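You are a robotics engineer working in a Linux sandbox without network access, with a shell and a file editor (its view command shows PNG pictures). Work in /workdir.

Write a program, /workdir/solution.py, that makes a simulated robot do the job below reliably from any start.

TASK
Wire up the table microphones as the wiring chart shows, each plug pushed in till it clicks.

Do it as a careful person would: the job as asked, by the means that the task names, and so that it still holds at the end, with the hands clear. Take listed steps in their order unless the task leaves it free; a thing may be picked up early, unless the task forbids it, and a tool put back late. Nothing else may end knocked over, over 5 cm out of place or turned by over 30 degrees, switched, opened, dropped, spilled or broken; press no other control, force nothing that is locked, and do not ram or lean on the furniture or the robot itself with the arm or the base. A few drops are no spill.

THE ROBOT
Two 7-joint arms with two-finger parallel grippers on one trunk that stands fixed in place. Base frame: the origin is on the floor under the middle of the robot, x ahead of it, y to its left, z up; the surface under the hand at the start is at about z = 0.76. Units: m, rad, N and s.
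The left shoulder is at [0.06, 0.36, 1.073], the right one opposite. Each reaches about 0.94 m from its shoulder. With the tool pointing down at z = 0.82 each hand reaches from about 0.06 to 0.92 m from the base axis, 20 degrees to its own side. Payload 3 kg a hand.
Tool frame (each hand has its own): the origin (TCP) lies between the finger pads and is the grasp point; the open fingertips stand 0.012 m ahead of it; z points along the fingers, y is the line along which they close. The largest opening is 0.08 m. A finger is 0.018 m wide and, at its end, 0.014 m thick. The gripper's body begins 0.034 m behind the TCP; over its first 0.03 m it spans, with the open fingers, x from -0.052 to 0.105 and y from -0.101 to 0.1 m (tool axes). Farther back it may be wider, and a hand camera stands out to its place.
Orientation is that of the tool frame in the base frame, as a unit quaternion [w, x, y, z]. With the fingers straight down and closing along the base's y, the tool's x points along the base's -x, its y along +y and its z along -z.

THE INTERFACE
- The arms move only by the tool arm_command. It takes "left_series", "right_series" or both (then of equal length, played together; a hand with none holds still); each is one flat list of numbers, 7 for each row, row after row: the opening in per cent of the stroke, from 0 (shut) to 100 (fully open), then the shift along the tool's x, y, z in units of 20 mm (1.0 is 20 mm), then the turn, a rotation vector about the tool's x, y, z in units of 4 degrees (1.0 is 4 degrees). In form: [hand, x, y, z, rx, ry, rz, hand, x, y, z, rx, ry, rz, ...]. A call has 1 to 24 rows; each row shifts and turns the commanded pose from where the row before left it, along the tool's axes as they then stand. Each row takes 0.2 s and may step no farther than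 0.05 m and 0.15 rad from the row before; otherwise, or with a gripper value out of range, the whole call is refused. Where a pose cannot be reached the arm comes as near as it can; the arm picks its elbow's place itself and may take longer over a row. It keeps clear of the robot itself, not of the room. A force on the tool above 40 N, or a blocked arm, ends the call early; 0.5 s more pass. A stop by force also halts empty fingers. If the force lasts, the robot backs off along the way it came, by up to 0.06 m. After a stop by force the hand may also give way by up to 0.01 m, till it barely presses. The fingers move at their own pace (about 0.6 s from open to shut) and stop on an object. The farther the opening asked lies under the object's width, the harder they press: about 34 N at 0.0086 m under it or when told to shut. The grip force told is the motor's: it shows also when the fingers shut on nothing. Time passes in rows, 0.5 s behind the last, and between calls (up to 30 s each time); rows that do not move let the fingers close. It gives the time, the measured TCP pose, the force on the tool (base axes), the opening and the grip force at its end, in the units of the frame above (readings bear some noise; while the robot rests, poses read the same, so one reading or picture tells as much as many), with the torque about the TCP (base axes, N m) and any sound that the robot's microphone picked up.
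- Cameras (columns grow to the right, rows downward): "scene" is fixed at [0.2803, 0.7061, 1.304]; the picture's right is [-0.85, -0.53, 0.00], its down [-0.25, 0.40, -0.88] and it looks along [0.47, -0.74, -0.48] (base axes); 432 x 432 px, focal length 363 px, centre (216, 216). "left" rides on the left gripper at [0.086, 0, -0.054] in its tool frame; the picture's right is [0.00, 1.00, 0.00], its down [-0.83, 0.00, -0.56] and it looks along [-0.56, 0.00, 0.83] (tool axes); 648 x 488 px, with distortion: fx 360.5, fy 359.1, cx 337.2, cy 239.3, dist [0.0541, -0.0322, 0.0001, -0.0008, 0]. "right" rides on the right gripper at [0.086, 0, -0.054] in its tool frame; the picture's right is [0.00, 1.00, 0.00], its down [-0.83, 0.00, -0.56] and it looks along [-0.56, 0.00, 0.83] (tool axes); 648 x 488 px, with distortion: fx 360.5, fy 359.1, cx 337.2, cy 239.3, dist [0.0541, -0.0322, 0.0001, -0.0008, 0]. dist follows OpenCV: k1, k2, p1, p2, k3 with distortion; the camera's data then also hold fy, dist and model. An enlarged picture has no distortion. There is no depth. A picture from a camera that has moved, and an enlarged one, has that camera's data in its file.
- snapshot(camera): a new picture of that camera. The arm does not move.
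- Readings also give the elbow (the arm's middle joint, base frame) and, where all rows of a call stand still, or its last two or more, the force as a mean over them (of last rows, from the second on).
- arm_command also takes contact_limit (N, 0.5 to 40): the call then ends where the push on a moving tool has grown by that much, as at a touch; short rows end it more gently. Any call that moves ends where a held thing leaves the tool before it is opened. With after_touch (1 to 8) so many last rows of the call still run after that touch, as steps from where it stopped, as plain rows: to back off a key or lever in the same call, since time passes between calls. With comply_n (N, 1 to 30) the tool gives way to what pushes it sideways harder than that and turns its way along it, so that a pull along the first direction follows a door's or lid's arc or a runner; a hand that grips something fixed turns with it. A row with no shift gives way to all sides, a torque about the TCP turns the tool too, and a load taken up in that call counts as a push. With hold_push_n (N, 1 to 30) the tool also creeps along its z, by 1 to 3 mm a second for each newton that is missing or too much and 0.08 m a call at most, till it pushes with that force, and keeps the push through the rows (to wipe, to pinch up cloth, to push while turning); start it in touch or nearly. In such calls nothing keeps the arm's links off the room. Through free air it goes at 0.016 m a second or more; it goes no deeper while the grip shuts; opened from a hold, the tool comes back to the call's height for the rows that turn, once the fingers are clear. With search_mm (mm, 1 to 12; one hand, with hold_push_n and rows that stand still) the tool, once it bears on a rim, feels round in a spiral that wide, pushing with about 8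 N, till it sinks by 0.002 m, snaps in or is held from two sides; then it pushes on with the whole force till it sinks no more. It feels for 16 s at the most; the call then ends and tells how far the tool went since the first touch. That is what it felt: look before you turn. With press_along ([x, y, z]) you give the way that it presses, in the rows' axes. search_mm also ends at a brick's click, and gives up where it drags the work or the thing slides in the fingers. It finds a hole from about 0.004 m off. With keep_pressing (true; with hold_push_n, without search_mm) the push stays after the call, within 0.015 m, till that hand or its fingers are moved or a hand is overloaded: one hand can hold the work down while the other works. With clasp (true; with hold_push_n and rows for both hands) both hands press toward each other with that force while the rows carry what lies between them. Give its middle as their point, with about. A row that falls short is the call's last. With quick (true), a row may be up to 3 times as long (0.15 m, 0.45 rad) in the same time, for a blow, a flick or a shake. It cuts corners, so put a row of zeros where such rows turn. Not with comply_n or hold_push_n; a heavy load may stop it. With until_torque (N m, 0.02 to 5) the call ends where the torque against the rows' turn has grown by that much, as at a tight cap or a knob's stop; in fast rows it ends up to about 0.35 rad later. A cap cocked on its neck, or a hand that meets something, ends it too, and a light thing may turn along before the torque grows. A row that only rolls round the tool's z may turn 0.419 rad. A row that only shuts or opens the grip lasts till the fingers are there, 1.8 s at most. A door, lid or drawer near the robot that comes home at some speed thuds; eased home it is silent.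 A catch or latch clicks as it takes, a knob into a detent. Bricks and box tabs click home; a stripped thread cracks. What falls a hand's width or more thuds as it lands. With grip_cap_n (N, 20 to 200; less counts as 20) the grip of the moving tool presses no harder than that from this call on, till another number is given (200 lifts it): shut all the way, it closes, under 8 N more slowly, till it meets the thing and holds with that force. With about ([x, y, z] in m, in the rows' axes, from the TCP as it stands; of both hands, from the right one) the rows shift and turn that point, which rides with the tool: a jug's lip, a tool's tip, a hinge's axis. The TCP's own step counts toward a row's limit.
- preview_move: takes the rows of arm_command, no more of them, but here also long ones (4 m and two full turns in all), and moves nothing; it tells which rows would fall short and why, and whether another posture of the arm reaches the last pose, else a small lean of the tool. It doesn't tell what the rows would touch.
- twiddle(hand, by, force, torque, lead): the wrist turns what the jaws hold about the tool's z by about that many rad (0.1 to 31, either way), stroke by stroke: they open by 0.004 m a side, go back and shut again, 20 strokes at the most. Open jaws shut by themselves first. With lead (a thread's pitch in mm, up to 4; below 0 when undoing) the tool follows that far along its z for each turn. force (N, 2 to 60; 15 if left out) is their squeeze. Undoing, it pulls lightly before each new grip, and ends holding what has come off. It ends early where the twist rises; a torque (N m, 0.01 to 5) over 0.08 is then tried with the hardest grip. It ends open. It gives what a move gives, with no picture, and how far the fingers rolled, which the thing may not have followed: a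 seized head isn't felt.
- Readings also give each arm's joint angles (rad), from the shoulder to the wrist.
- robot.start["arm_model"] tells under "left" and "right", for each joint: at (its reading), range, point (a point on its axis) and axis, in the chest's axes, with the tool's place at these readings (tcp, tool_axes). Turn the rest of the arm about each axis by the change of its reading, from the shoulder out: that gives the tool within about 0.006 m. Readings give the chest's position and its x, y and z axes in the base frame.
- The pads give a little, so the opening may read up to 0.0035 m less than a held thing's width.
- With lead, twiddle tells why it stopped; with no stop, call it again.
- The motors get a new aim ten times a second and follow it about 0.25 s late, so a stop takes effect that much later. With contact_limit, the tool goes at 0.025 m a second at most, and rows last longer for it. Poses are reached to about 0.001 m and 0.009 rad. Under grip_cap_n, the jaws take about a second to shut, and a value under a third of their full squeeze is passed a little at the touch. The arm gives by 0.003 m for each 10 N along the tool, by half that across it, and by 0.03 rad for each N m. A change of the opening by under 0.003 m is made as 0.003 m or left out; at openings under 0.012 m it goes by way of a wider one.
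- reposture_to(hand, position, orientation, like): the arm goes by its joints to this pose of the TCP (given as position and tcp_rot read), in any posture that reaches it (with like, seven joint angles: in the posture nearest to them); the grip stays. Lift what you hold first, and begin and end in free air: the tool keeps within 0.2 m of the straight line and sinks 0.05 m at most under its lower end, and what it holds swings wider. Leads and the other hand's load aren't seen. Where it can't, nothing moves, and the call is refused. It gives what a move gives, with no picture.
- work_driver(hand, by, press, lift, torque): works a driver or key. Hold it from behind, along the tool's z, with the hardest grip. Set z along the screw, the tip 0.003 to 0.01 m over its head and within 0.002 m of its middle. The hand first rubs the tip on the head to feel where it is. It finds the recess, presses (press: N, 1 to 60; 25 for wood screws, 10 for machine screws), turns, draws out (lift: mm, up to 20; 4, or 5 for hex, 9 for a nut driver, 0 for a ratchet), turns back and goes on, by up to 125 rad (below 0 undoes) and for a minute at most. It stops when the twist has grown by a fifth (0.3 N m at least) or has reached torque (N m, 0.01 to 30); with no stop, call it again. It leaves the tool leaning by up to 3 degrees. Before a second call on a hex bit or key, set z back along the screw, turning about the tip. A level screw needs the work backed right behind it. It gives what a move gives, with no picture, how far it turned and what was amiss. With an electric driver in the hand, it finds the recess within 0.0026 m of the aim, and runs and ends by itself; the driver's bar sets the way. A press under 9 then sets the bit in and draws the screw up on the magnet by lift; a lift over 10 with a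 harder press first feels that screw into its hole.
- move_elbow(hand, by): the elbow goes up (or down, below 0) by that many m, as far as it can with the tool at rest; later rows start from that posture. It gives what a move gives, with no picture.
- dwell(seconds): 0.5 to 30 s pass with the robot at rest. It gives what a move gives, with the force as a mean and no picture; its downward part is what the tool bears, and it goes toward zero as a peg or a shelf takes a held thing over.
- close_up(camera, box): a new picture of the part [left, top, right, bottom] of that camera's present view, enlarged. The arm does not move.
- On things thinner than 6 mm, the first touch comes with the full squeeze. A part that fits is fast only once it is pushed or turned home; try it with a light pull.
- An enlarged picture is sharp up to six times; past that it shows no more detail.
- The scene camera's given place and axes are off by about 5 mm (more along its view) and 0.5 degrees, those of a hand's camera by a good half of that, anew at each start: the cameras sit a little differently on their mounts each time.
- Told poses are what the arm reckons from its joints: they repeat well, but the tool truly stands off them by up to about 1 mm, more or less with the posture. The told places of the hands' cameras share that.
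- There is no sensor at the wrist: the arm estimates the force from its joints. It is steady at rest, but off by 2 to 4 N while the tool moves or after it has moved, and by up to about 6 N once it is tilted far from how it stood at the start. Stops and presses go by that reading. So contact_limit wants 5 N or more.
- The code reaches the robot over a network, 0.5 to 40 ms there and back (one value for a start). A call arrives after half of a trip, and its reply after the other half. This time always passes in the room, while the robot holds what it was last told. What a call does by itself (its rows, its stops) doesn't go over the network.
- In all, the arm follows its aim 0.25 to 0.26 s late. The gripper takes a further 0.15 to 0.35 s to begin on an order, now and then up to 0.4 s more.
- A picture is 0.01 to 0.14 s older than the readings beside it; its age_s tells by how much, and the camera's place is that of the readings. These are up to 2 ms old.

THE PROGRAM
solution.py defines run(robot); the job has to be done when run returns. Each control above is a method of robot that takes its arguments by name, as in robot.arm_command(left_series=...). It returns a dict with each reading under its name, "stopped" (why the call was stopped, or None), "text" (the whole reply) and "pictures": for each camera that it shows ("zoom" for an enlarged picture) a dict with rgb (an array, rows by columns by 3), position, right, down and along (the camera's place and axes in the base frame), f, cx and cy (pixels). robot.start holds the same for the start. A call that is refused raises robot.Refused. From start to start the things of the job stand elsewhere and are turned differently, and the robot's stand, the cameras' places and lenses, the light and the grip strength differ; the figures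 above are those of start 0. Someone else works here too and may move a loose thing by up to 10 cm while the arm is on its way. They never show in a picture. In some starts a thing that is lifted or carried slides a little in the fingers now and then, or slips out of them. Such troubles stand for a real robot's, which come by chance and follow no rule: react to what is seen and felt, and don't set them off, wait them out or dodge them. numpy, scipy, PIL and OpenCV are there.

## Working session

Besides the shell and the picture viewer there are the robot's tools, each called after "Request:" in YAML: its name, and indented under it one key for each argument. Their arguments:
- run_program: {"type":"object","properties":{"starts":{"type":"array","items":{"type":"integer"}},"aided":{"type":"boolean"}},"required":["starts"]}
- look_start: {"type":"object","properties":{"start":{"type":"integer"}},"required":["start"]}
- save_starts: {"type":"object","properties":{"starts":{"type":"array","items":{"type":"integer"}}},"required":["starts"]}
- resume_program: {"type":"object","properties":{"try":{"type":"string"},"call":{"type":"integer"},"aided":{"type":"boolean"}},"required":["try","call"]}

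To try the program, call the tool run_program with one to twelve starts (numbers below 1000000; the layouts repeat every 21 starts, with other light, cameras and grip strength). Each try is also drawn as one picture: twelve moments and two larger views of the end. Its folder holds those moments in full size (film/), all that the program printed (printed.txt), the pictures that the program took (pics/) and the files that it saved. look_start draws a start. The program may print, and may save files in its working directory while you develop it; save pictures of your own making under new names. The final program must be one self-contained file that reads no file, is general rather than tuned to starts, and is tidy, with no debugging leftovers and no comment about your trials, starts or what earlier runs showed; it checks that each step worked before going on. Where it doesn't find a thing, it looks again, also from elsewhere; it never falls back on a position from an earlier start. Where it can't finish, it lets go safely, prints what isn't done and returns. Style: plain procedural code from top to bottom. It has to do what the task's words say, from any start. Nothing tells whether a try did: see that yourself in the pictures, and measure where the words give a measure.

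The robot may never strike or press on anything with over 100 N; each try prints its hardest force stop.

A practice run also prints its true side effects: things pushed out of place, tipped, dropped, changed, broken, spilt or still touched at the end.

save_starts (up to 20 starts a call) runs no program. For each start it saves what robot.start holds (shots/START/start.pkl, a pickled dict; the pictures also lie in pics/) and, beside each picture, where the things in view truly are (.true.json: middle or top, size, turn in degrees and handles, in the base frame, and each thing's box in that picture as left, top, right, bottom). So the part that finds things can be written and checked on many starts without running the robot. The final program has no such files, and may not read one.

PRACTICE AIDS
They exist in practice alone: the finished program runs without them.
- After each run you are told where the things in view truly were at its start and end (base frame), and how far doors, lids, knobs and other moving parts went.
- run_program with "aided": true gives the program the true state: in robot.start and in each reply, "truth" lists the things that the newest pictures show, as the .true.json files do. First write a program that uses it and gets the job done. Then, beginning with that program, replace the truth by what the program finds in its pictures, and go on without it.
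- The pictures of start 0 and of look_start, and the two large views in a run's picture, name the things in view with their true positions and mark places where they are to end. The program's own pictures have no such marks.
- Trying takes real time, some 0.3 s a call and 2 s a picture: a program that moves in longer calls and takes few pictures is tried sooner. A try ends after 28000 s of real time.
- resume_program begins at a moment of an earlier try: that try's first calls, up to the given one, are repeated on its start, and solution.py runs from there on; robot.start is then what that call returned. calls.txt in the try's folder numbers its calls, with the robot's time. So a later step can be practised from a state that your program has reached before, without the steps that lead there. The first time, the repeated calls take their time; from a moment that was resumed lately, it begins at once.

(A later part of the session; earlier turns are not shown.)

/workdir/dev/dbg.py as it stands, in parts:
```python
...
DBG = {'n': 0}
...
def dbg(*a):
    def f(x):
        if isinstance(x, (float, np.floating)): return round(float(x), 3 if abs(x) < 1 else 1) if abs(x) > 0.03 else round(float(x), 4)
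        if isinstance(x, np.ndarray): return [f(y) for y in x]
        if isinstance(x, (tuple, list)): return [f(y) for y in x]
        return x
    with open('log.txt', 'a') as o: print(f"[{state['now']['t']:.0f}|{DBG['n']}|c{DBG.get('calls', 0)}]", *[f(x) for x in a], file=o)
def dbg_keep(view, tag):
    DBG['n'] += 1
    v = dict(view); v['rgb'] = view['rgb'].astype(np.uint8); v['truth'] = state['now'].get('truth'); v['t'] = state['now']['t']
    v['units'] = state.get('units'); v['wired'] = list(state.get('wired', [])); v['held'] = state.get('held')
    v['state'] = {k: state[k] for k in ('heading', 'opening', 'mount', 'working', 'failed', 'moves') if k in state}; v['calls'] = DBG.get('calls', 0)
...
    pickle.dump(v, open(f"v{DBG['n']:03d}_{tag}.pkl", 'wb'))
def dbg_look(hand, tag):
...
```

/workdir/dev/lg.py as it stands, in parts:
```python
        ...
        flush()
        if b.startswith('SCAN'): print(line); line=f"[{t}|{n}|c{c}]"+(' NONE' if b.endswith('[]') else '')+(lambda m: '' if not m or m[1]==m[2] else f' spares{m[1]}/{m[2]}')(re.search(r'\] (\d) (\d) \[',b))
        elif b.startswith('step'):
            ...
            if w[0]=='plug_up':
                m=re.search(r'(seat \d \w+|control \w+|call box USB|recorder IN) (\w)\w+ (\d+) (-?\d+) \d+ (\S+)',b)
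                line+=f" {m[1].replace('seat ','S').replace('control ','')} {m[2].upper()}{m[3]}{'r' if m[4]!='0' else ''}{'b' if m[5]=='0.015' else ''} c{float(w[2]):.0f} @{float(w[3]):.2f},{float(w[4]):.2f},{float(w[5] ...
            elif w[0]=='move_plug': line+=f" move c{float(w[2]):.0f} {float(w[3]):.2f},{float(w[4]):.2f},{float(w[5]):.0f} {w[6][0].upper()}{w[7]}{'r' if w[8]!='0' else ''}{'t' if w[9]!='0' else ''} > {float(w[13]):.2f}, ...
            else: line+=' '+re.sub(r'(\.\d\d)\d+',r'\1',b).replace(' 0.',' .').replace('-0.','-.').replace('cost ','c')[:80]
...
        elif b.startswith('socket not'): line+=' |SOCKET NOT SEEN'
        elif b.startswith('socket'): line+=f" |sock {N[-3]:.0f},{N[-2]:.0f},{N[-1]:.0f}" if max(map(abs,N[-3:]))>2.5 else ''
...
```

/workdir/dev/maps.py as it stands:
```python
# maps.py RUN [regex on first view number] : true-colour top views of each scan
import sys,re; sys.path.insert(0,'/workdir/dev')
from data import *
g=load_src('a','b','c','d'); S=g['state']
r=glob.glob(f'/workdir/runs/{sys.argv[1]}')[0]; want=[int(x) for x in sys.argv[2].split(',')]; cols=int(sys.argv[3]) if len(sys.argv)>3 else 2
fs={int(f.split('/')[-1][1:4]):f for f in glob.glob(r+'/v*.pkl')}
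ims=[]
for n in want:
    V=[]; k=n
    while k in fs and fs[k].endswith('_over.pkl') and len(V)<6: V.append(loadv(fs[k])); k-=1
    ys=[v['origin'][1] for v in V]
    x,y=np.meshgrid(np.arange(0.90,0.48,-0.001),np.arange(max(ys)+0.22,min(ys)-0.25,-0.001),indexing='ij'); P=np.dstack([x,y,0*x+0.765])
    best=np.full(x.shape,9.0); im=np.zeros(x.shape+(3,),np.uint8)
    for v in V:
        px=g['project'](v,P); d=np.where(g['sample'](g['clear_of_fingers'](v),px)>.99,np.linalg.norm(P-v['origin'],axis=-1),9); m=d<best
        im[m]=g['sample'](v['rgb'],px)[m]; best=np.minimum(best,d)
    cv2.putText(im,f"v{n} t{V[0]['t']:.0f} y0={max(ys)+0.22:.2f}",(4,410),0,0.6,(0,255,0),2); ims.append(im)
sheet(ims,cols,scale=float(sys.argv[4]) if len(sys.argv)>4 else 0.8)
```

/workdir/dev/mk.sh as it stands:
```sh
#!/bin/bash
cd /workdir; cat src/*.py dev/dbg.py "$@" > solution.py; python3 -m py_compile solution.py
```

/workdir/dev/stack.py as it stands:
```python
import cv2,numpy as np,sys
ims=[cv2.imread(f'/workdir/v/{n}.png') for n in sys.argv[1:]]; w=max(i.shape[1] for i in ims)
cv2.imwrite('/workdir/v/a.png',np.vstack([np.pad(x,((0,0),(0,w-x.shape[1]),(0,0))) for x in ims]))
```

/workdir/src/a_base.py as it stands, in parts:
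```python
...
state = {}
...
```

```bash
cd /workdir && python3 - <<'E'
s=open('dev/dbg.py').read()
s=s.replace("v['calls'] = DBG.get('calls', 0)\n","v['calls'] = DBG.get('calls', 0)\n    v['state']['failed'] = [(p, g and tuple(g)) for p, g in state['failed']]\n")
open('dev/dbg.py','w').write(s)
s=open('dev/lg.py').read()
s=s.replace(r"(\w)\w+ (\d+) (-?\d+) (\S+)',b)",r"(\w)\w+ (\d+) (-?\d+) \d+ (\S+)',b)")
s=s.replace("""+(' NONE' if b.endswith('[]') else '')""","""+(' NONE' if b.endswith('[]') else '')+(lambda m: '' if not m or m[1]==m[2] else f' spares{m[1]}/{m[2]}')(re.search(r'\] (\d) (\d) \[',b))""")
s=s.replace("""        elif b.startswith('socket not')""","""        elif b.startswith('CLEAR'): line+=' CLEAR'
        elif b.startswith('UNWIND'): pass
        elif b.startswith('socket not')""")
s=s.replace("""            else: line+=' '+re.sub(""","""            elif w[0]=='move_plug': line+=f" move c{float(w[2]):.0f} {float(w[3]):.2f},{float(w[4]):.2f},{float(w[5]):.0f} {w[6][0].upper()}{w[7]}{'r' if w[8]!='0' else ''}{'t' if w[9]!='0' else ''} > {float(w[13]):.2f},{float(w[14]):.2f},{float(w[15]):.0f}"
            else: line+=' '+re.sub(""")
open('dev/lg.py','w').write(s)
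E
python3 dev/lg.py '046_start*' 2>/dev/null | cut -c1-220
```

```text
== 046_start70

[19|7|c16] CLEAR move c5 0.59,0.21,92 L20 > 0.64,0.47,86
[45|11|c34] CLEAR move c4 0.65,0.22,90 L20 > 0.68,0.40,87
[71|15|c54] move c10 0.73,-0.13,-83 R10r > 0.68,-0.16,-92 w15.6
[104|19|c77] S1 IN R20 c5 @0.68,-0.17,-92 t4.9>5.8 |side23 -1,-0.7,-1 sq9:-1/-12.6 g8 |side24 11,0.8,-0 sq6:-8/-13.0*
[191|27|c144] LINE L30 c5 @0.69,0.17,77 t6.5 push 2:11 4:8 6:10*
[239|35|c181] move c6 0.68,-0.23,94 R10r > 0.61,0.05,97 w15.6
[272|41|c206] CLEAR move c3 0.65,-0.54,-78 R20 > 0.64,-0.68,-91
[302|47|c230] S1 OUT R20 c3 @0.61,-0.09,92 |sock 4,2,-3 t8.2 |side51 1,-0.9,1 sq5:-7/13.8*
[359|56|c275] S2 IN R20 c1 @0.67,-0.40,-77 t6.3 |side60 -2,-0.2,-3 sq8:-2/-11.9*
[423|65|c323] CLEAR move c2 0.64,-0.67,-83 R20 > 0.70,-0.77,-83
[452|71|c347] S2 OUT R20 c1 @0.58,-0.29,96 t7.1 |side75 1,-0.2,-0 sq6:-5/15.2*
[514|80|c392] S3 IN R20 c0 @0.60,-0.55,-96 t7.0 |side84 1,-1.2,0 sq8:-3/-14.0*
[573|89|c439] S3 OUT R10 c1 @0.67,-0.45,96 |sock 3,1,0 t7.5 |side93 1,-0.4,0 sq6:-5/14.4*
[630|98|c484] S4 IN R20 c1 @0.68,-0.71,-73 t5.8 |side102 -0,-1.1,5 sq9:-2/-14.3 g14 STOP40 sq10:0/-14.0*
[693|105|c531] USB L30 c4 @0.66,0.07,-96 t1.9 push 4:13 5:16 8:13*
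[730|111|c563] call box USB L20 c0 @0.67,0.34,78 way1 t2.7 push 2:12 3:15 6:11*
[766|117|c593] REC L30 c4 @0.61,0.14,-96 t9.3 push 0:9 1:9 4:10*
[802|123|c622] recorder IN L20 c0 @0.64,0.41,76 t0.3 push 6:13 8:12 9:12* |END []
== 046_start80

[23|8|c18] CLEAR move c6 0.57,0.34,100 L20 > 0.72,0.58,72 way2
[53|13|c39] CLEAR move c5 0.61,0.47,93 L20 > 0.64,0.65,89
[82|18|c61] move c10 0.75,0.00,-77 L10r > 0.64,-0.17,-96 STOP( the held thing left the tool; the commanded )
== 046_start87

[22|7|c16] CLEAR move c5 0.66,0.27,88 L20 > 0.64,0.52,93
[51|11|c36] CLEAR move c6 0.75,0.29,83 L10rt > 0.61,0.47,102
[79|15|c57] S1 IN L20 c5 @0.69,0.01,-90 way1 t6.4 |side19 1,1.3,-5 sq6:-6/-10.8*
[139|22|c100] LINE L30 c7 @0.68,0.23,84 t-1.8 t-1.6 t-2.0 t-1.9 t-1.8 t-0.1 t-1.6 |LAY DOWN
[204|28|c159] CLEAR move c7 0.64,0.30,107 L20 > 0.61,0.44,103
[232|32|c179] LINE L30 c4 @0.71,0.18,53 t-0.8 t-0.5 t-0.8 t-0.7 t-1.0 t2.0 push 3:10 4:13 4:20 |SHOULDERS push 3:10 3:13 4:16*
[312|41|c257] S1 OUT R20 c5 @0.69,-0.18,93 t6.0 |side45 -2,-0.3,5 sq8:-3/13.3*
[376|50|c308] S2 IN R20 c1 @0.68,-0.35,-80 |sock 3,0,-1 t7.3 |side54 -1,0.7,-1 sq5:-8/-14.1*
[431|59|c351] CLEAR move c3 0.59,-0.58,-88 R20 > 0.61,-0.72,-87
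[457|65|c372] S2 OUT R20 c1 @0.65,-0.24,87 t7.4 |side69 -1,1.2,0 sq6:-6/13.9*
[514|74|c418] S3 IN R20 c0 @0.64,-0.48,-98 t5.9 |side78 -1,1.0,-0 sq7:-6/-13.8 g15 STOP40 sq8:-3/-13.9*
[574|83|c467] S3 OUT R20 c1 @0.60,-0.40,94 |sock 3,1,-1 t5.8 |side87 -2,0.0,-0 sq6:-6/14.9*
[632|92|c511] S4 IN R20 c0 @0.62,-0.64,-97 t5.9 |side96 -1,0.0,0 sq8:-4/-14.2*
[694|99|c556] move c16 0.64,0.31,108 L20 > 0.61,0.49,104
[720|103|c573] rake c11.3 left .68 .29 .77 .61 .28 .77
[738|106|c583] USB L30 c7 @0.68,0.19,-48 |hov 0.40 t2.9 push 1:8 3:12 5:9*
[774|112|c614] call box USB L20 c1 @0.60,0.36,98 t2.3 push 2:16 5:15 6:18*
[809|118|c646] REC L30 c4 @0.64,0.19,-74 t2.8 push 5:17 8:16 10:14*
[847|124|c679] recorder IN L20 c0 @0.64,0.45,82 t6.1 push 2:13 3:16 6:16* |END []
== 046_start90

[23|8|c18] CLEAR move c6 0.60,0.23,97 L20 > 0.61,0.61,91
[55|13|c40] CLEAR rake c14.3 left .66 .30 .77 .62 .32 .77
[73|17|c52] CLEAR move c5 0.62,0.37,77 L20 > 0.68,0.54,83
[101|22|c74] rake c10.6 left .67 .17 .77 .61 .13 .77
[121|26|c86] LINE L30 c8 @0.59,0.10,-118 t6.5 push 3:13 5:12 8:14*
[167|33|c122] S1 IN L30b c6 @0.60,0.42,103 w15.4 way1 t3.5>4.4>6.6 |side37 -4,1.5,-6 sq6:-2/-10.5 g4 |side38 -0,2.3,-11 sq6:-1/-8.2 g5 |side39 f0.25 -5,1.0,-11 sq6:-0/-7.8 g7 |side40 f0.25 -1,0.3,-11 sq6:-0/-7.9 g7
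[286|45|c222] rake c6.0 right .7 -.12 .77 .65 -.10 .77
[305|50|c236] S1 OUT R20 c1 @0.65,-0.04,93 |sock 4,-0,0 t-0.6 t1.7 t4.9>4.9>8.0 |side54 0,-0.3,1 sq7:-7/15.7 g11 STOP40 sq8:-6/15.7 g0 |side55 8,0.2,-1 sq5:-9/15.2*
[394|60|c311] S2 IN R20 c1 @0.65,-0.24,-88 t6.5 |side64 -1,0.9,-0 sq6:-7/-13.8 g11 STOP40 sq7:-5/-13.2 g2 |side65 8,3.0,1 sq3:-11/-14.0*
[465|70|c372] CLEAR move c2 0.60,-0.50,-98 R20 > 0.61,-0.64,-93
[493|76|c394] move c7 0.73,-0.17,92 R10r > 0.61,-0.03,103
[523|82|c419] S3 IN R20 c1 @0.68,-0.35,-78 |sock 4,0,-2 t3.8>4.6>5.8 |side86 -3,-0.7,-1 sq7:-5/-13.7*
[584|91|c468] S2 OUT R20 c0 @0.61,-0.02,93 |sock 5,2,-1 t4.8>4.9>8.2 |side95 0,1.1,-0 sq6:-8/14.6*
[643|100|c514] S3 OUT R20 c1 @0.63,-0.31,88 t5.0>5.9 |side104 -3,0.8,1 sq7:-5/14.6*
[706|109|c564] S4 IN R20 c0 @0.62,-0.56,-97 t4.1>5.4>6.1 |side113 -2,-0.1,-1 sq8:-4/-13.5*
[766|117|c610] rake c10.4 left .67 .32 .77 .62 .32 .77
[785|121|c622] USB L30 c10 @0.62,0.37,87 t3.8 push 2:13 2:19 5:14*
[823|128|c652] call box USB L20 c8 @0.65,0.03,-67 t-0.4 t-0.2 t0.3 t1.7 t-1.0 t-0.7 t-0.7 |LAY DOWN
[889|135|c713] spares0/1 rake c6.6 left .67 .22 .77 .67 .27 .77
[907|139|c725] rake c8.2 left .70 .22 .77 .71 .27 .77
[925|143|c737] NONE
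[944|152|c756] NONE
[962|161|c775] rake c10.8 left .69 .25 .77 .70 .32 .77
[982|165|c787] NONE
[999|174|c806] rake c10.3 left .69 .31 .77 .66 .39 .77
[1022|178|c819] NONE
[1041|187|c838] NONE
[1060|196|c857] call box USB L20 c11 @0.61,0.35,60 |hov 0.06
== 046_start94

[18|7|c16] CLEAR move c10 0.67,0.38,100 L20 > 0.64,0.57,100 |hov 0.41
[48|11|c37] CLEAR move c5 0.63,0.36,87 L20 > 0.61,0.51,92
[75|15|c57] rake c10.4 left .72 .13 .77 .65 .11 .77
[93|18|c67] LINE R30b c10 @0.65,0.17,97 |landed 5.9 |landed 5.5 |landed 5.7
== 046_start99

[22|8|c18] CLEAR move c7 0.67,0.31,94 L20 > 0.64,0.56,95
[53|13|c41] CLEAR move c9 0.66,0.28,134 L10t > 0.61,0.62,100
[81|18|c61] move c7 0.67,0.11,-87 L20 > 0.61,-0.03,-98
[109|23|c81] S1 IN L20 c4 @0.61,-0.04,-93 t7.9 |side27 1,-0.1,-1 sq6:-7/-13.4*
[172|31|c128] LINE L30 c4 @0.66,0.29,66 t2.1 push -0:10 -0:18 2:20 |SHOULDERS push 18:0 20:1 22:4
[221|40|c176] LINE L30 c1 @0.77,0.17,-2 t5.4 push 4:20 7:16 9:13*
[262|48|c214] CLEAR move c4 0.55,-0.42,-123 R10t > 0.64,-0.56,-80
[288|54|c235] S1 OUT R20 c1 @0.69,-0.09,88 t1.8>3.0>5.7 |side58 -2,0.2,5 sq7:-6/13.6*
[355|63|c286] S2 IN R20 c1 @0.68,-0.26,-84 t2.2>3.6>5.4>6.3 |side67 -1,1.0,-1 sq7:-4/-12.7*
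[417|72|c335] CLEAR move c2 0.64,-0.57,-80 R20 > 0.72,-0.60,-68
[444|78|c359] S2 OUT R20 c1 @0.66,-0.20,77 t5.4>5.9 |side82 0,0.6,1 sq6:-6/14.5*
[502|87|c407] S3 IN R20 c1 @0.62,-0.40,-106 t4.0>5.4>7.4 |side91 1,0.3,-1 sq6:-6/-13.6*
[562|96|c455] S3 OUT R20 c1 @0.60,-0.30,114 t3.3>4.5>6.5 |side100 -0,0.5,0 sq10:-1/13.6*
[631|105|c508] S4 IN R20 c0 @0.70,-0.56,-74 t3.0>5.1>6.2 |side109 1,-0.0,-1 sq7:-6/-14.1 g13 STOP( the force on the tool passed its limit at 43) sq8:-6/-14.2 g0 |side110 9,1.8,1 sq2:-13/-13.7*
[705|114|c571] CLEAR move c22 0.64,0.57,82 L20 > 0.66,0.62,84 |landed 2.6 |landed 2.6
[750|121|c607] USB L30b c6 @0.70,0.27,-58 t4.2 push 0:12 1:15 4:12*
[785|128|c636] call box USB L20 c1 @0.62,0.48,93 t3.1 push 2:16 3:17 6:14*
[823|135|c669] REC L30 c4 @0.63,0.29,-102 |hov 0.39 t5.3 push 1:9 2:13 5:10*
[864|142|c700] recorder IN L20 c0 @0.66,0.56,72 t2.1 push 4:12 5:14 8:10* |END []<stdin>:6: SyntaxWarning: invalid escape sequence '\]'
```

```bash
cd /workdir && cat dev/shm.py; python3 dev/maps.py 046_start90 8,13,17,22,26,33 2 0.75 && cp v/a.png v/b.png && python3 dev/shm.py 4 0.55 046_start90:34,35,36,37,38,39,40,41 && python3 dev/stack.py b a; sed -n '/^\[167/,/^\[286/p' runs/046_start90/log.txt | cut -c1-170 | head -70
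```

```text
# shm.py cols scale run:n,n,n run:n ...
import sys; sys.path.insert(0,'/workdir/dev')
from off import *
import numpy as np, cv2, os
ims=[]
for a in sys.argv[3:]:
    r,ns=a.split(':')
    for n in ns.split(','):
        f=glob.glob(f'/workdir/runs/*{r}/v{int(n):03d}_*.pkl'); f=sorted(f)[-1]
        v=pickle.load(open(f,'rb')); im=np.ascontiguousarray(v['rgb'][::-1,::-1]); cv2.putText(im,f"{r} {os.path.basename(f)[:-4]} t{v['t']:.0f}",(4,480),0,0.7,(0,255,0),2); ims.append(im)
sheet(ims,int(sys.argv[1]),scale=float(sys.argv[2]))
[167|33|c122] SCAN ['control LINE', 'seat 1 IN'] ['control LINE'] 2 2 [[7, 29], [3, 33], [3, 33]]
[167|33|c122]  step plug_up cost 6.4 [[[0.599, 0.425], 103.0], 'seat 1 IN', 'left', [30, 0, 0, 0.015, 0.002, 1.2]] of [[6.4, 'p'], [11.7, 'r']]
[173|34|c124]   socket seat 1 IN left moved [-0.483, 0.213] turned 0.5
[178|35|c126]   hover left blue fit 0.493 [0.0238, 0.486] 2.4
[182|35|c131]   gripped 0.0154 [-7.4, -0.0, 16.6] [[0.603, 0.411, 0.777], 105.9, 30.0, 0.0227] [-2.1, -0.4, -0.9]
[184|35|c132]   carry way 1 0.0134
[195|36|c139]    stopped left stopped in row 10 (left hand): the force on the tool changed by as much as was asked; the commanded pose now lies on the row's line, as far 
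[195|36|c139]    touch 3.5 0 0 [-2.4, 1.1, 0.4] False
[196|36|c140]    deeper 4.4 -10.5
[197|36|c141]    deeper 6.6 -12.8
[205|37|c146]   side left fit 0.599 -3.5 1.5 -6.4
[205|37|c146]    squeeze inner -3.5
[212|37|c153]      1 [-13.4, -10.5, -0.1] [-1.0, 3.1, 9.7] 0.7 
[213|37|c154]      2 [-11.4, -10.6, -0.4] [-1.3, 0.8, 7.3] 2.6 
[214|37|c155]      3 [-8.9, -10.6, -0.8] [2.4, -0.6, 4.8] 3.3 
[215|37|c156]      4 [-6.4, -10.5, 0.0] [2.8, -0.0, 7.1] 3.4 
[217|37|c157]      5 [-3.6, -10.4, 0.1] [2.8, 0.6, 5.6] 3.4 
[218|37|c158]      6 [-1.9, -10.5, 0.3] [3.7, 0.9, 6.5] 3.8 
[222|38|c162]   side left fit 0.483 -0.118 2.3 -11.0
[222|38|c162]    squeeze inner -5.9
[230|38|c170]      1 [-14.1, -8.5, -1.4] [-3.9, 2.6, 9.1] 1.6 
[231|38|c171]      2 [-11.3, -8.1, -1.2] [0.6, 2.0, 11.6] 2.7 
[232|38|c172]      3 [-8.7, -8.3, -1.1] [3.0, 0.4, 10.3] 4.5 
[233|38|c173]      4 [-6.2, -8.5, -1.2] [4.6, 1.5, 9.6] 4.5 
[234|38|c174]      5 [-3.2, -8.4, -0.8] [3.4, 0.3, 10.1] 5.0 
[235|38|c175]      6 [-1.3, -8.2, -1.0] [6.5, -0.1, 8.9] 4.9 
[240|39|c179]   side left fit 0.253 -4.9 0.995 -11.0
[240|39|c179]    squeeze inner -5.9
[247|39|c187]      1 [-13.9, -8.6, -1.5] [-4.9, 2.8, 14.0] 0.9 
[249|39|c188]      2 [-10.7, -7.9, -1.2] [0.3, 1.6, 11.7] 2.5 
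[250|39|c189]      3 [-8.3, -8.1, -1.5] [3.0, 2.8, 14.0] 5.0 
[252|39|c190]      4 [-5.3, -8.2, -1.2] [3.9, 1.3, 11.9] 4.8 
[253|39|c191]      5 [-2.9, -8.2, -1.0] [7.3, -1.0, 10.3] 6.4 
[254|39|c192]      6 [-0.5, -7.8, -1.2] [6.3, 0.7, 12.0] 6.8 
[259|40|c196]   side left fit 0.254 -1.3 0.305 -11.0
[259|40|c196]    squeeze inner -5.9
[266|40|c204]      1 [-13.5, -7.9, -1.2] [-3.2, 1.7, 14.6] 2.5 
[267|40|c205]      2 [-10.5, -8.2, -1.2] [-0.2, 1.8, 13.7] 3.3 
[268|40|c206]      3 [-7.8, -8.1, -1.1] [2.7, 1.1, 11.3] 4.6 
[269|40|c207]      4 [-5.4, -7.9, -1.8] [7.4, -0.8, 9.3] 6.0 
[270|40|c208]      5 [-2.6, -7.9, -1.5] [6.7, 0.2, 11.4] 5.8 
[271|40|c209]      6 [-0.2, -7.9, -1.1] [8.5, 0.8, 12.1] 6.9 
[286|45|c222] SCAN ['seat 1 OUT', 'seat 2 IN'] [] 2 2 [[2, 34], [3, 33], [2, 34]]
```

View /workdir/v/a.png

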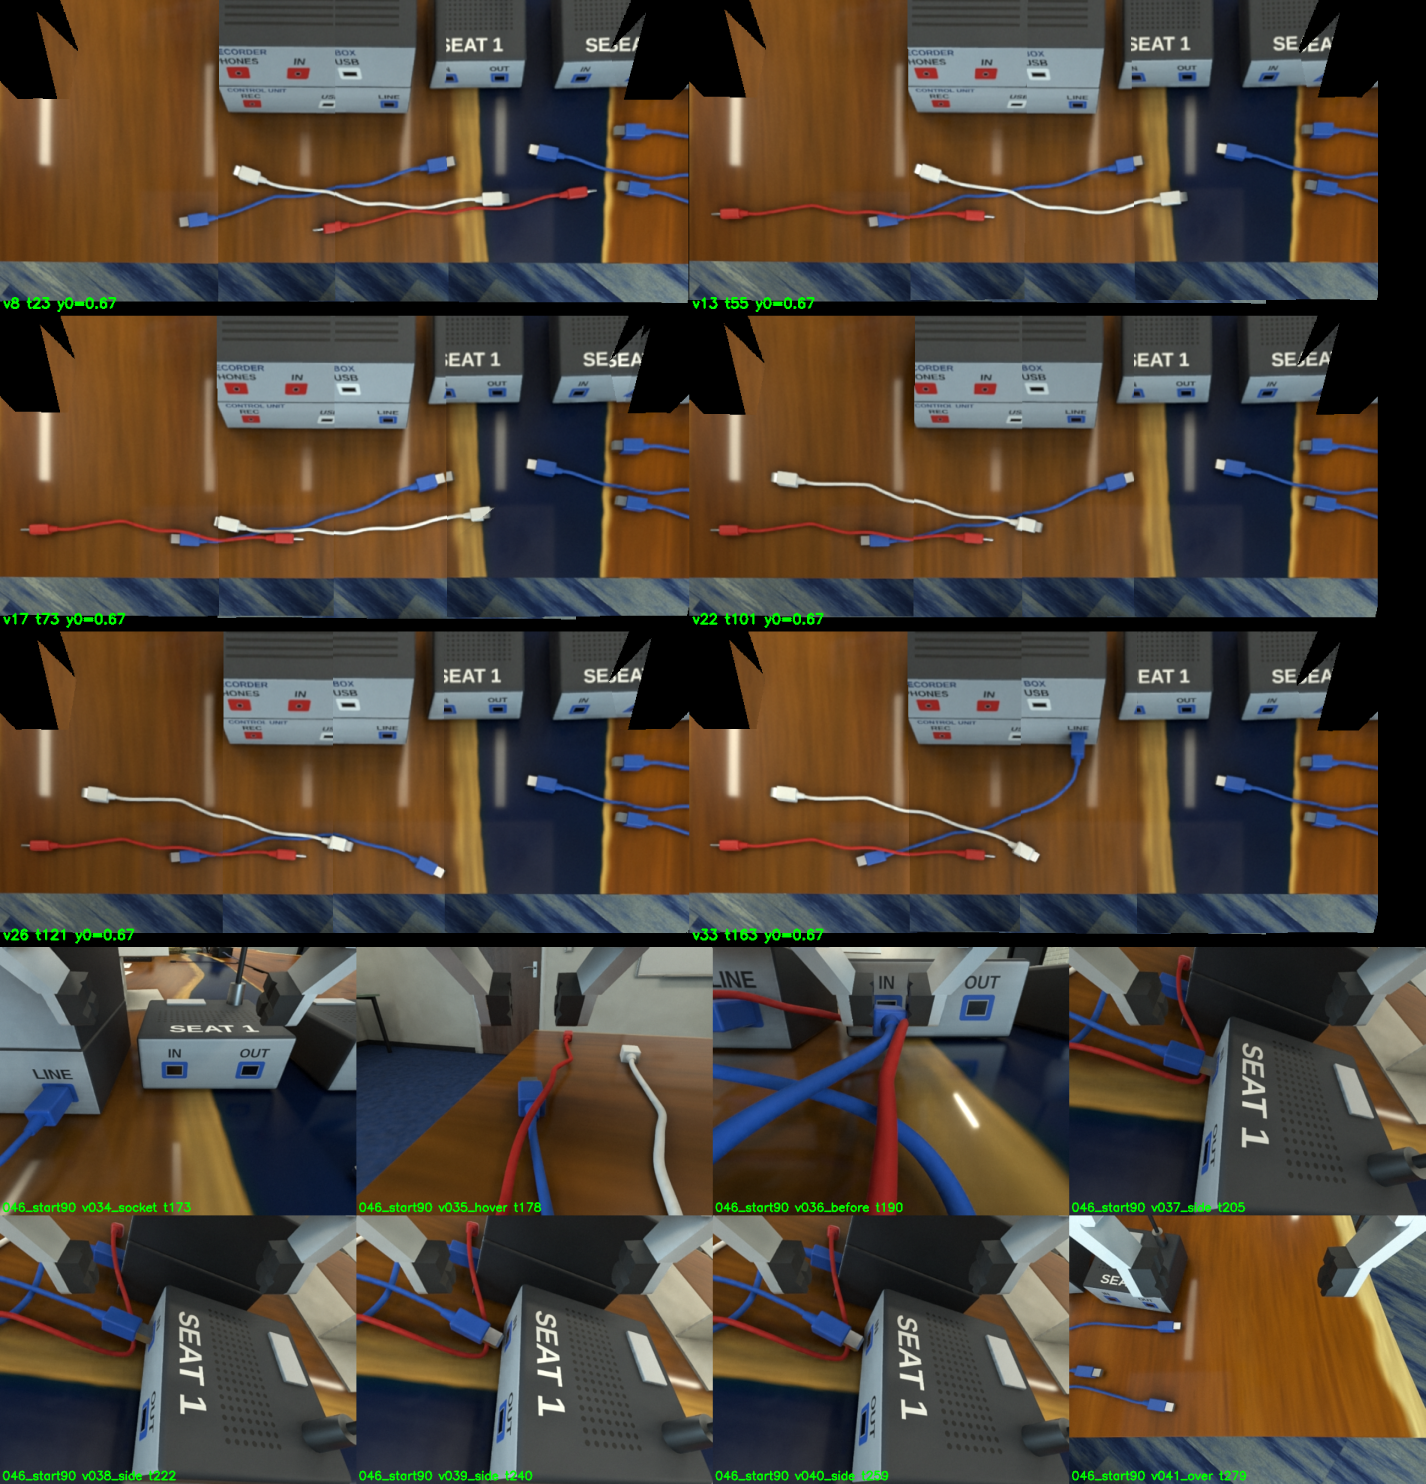

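```bash
cd /workdir && python3 dev/maps.py 046_start87 22,28,32,99 2 0.7 && cp v/a.png v/c.png && python3 dev/maps.py 046_start99 18,23,31,40 2 0.7 && cp v/a.png v/d.png && python3 dev/shm.py 4 0.55 046_start87:24,25,34,35 046_start99:33,34,35,36 && python3 dev/stack.py d a && python3 dev/stack.py c a; grep -A14 '^\[139' runs/046_start87/log.txt | cut -c1-150 | grep -v stopped;  sed -n '/^\[172/,/^\[221/p' runs/046_start99/log.txt | cut -c1-150 | grep -v stopped
```

```text
[139|22|c100] SCAN ['control LINE', 'seat 1 IN'] ['seat 1 IN'] 2 2 [[6, 30], [7, 29], [2, 34]]
[139|22|c100]  step plug_up cost 6.9 [[[0.677, 0.233], 84.5], 'control LINE', 'left', [30, 0, 0, 0.011, 0.004, 0.6]] of [[6.9, 'p'], [7.3, 'm'], [8.1,
[144|23|c102]   socket control LINE left moved [-0.066, -0.166] turned 0.5
[148|24|c104]   hover left blue fit 0.464 [-0.795, -3.6] 0.084
[154|24|c110]   gripped 0.0149 [-2.8, -0.0, 16.1] [[0.675, 0.219, 0.779], 84.9, 30.2, 0.369] [-2.1, -0.4, 4.4]
[155|24|c111]   carry way 0 0.0119
[163|25|c117]    touch -1.8 0 0 [1.0, 0.4, -0.9] False
[168|25|c122]    touch -1.6 0 -1.0 [-0.2, -0.4, -0.7] False
[172|25|c127]    touch -2.0 0 1.0 [0.3, -1.8, -1.5] False
[177|25|c132]    touch -1.9 1.0 0 [-1.5, -3.2, -1.1] False
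[182|25|c137]    touch -1.8 -1.0 0 [0.5, -1.4, -0.5] False
[172|31|c128] SCAN ['control LINE', 'seat 1 IN'] ['seat 1 IN'] 2 2 [[6, 30], [5, 31], [2, 34]]
[172|31|c128]  step plug_up cost 3.7 [[[0.657, 0.29], 65.5], 'control LINE', 'left', [30, 0, 0, 0.011, 0.004, 0.6]] of [[3.7, 'p']]
[177|32|c130]   socket control LINE left moved [-0.193, -0.046] turned -0.25
[181|33|c132]   hover left blue fit 0.536 [-1.7, -0.613] 2.4
[185|33|c136]   gripped 0.0149 [-3.4, -0.0, 16.3] [[0.651, 0.279, 0.779], 67.8, 30.0, -0.199] [0.9, -1.9, 3.1]
[186|33|c137]   carry way 0 0.0261
[192|34|c141]    touch 2.1 0 0 [0.6, -2.1, 0.8] False
[193|34|c142]      push -0.009 3.4 False
[194|34|c143]      push -0.0271 10.2 False
[195|34|c144]      push -0.0271 17.5 False
[195|34|c145]      push 1.6 20.1 False
[203|34|c152]   SHOULDERS
[203|35|c154]      push 2.4 0.652 False
[204|35|c155]      push 4.3 0.371 False
[205|35|c156]      push 6.0 0.127 False
[206|35|c157]      push 8.2 -0.091 False
[206|35|c158]      push 10.5 0.399 False
[207|35|c159]      push 12.2 0.109 False
[208|35|c160]      push 14.1 0.109 False
[208|35|c161]      push 16.3 0.508 False
[209|35|c162]      push 18.4 0.471 False
[210|35|c163]      push 19.8 0.96 False
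[211|35|c164]      push 22.1 3.9 False
[215|36|c168]   socket control LINE left moved [1.8, -0.528] turned 0.25
[221|40|c176] SCAN ['control LINE', 'seat 1 IN'] ['seat 1 IN'] 2 2 [[5, 31], [4, 32], [2, 34]]
```

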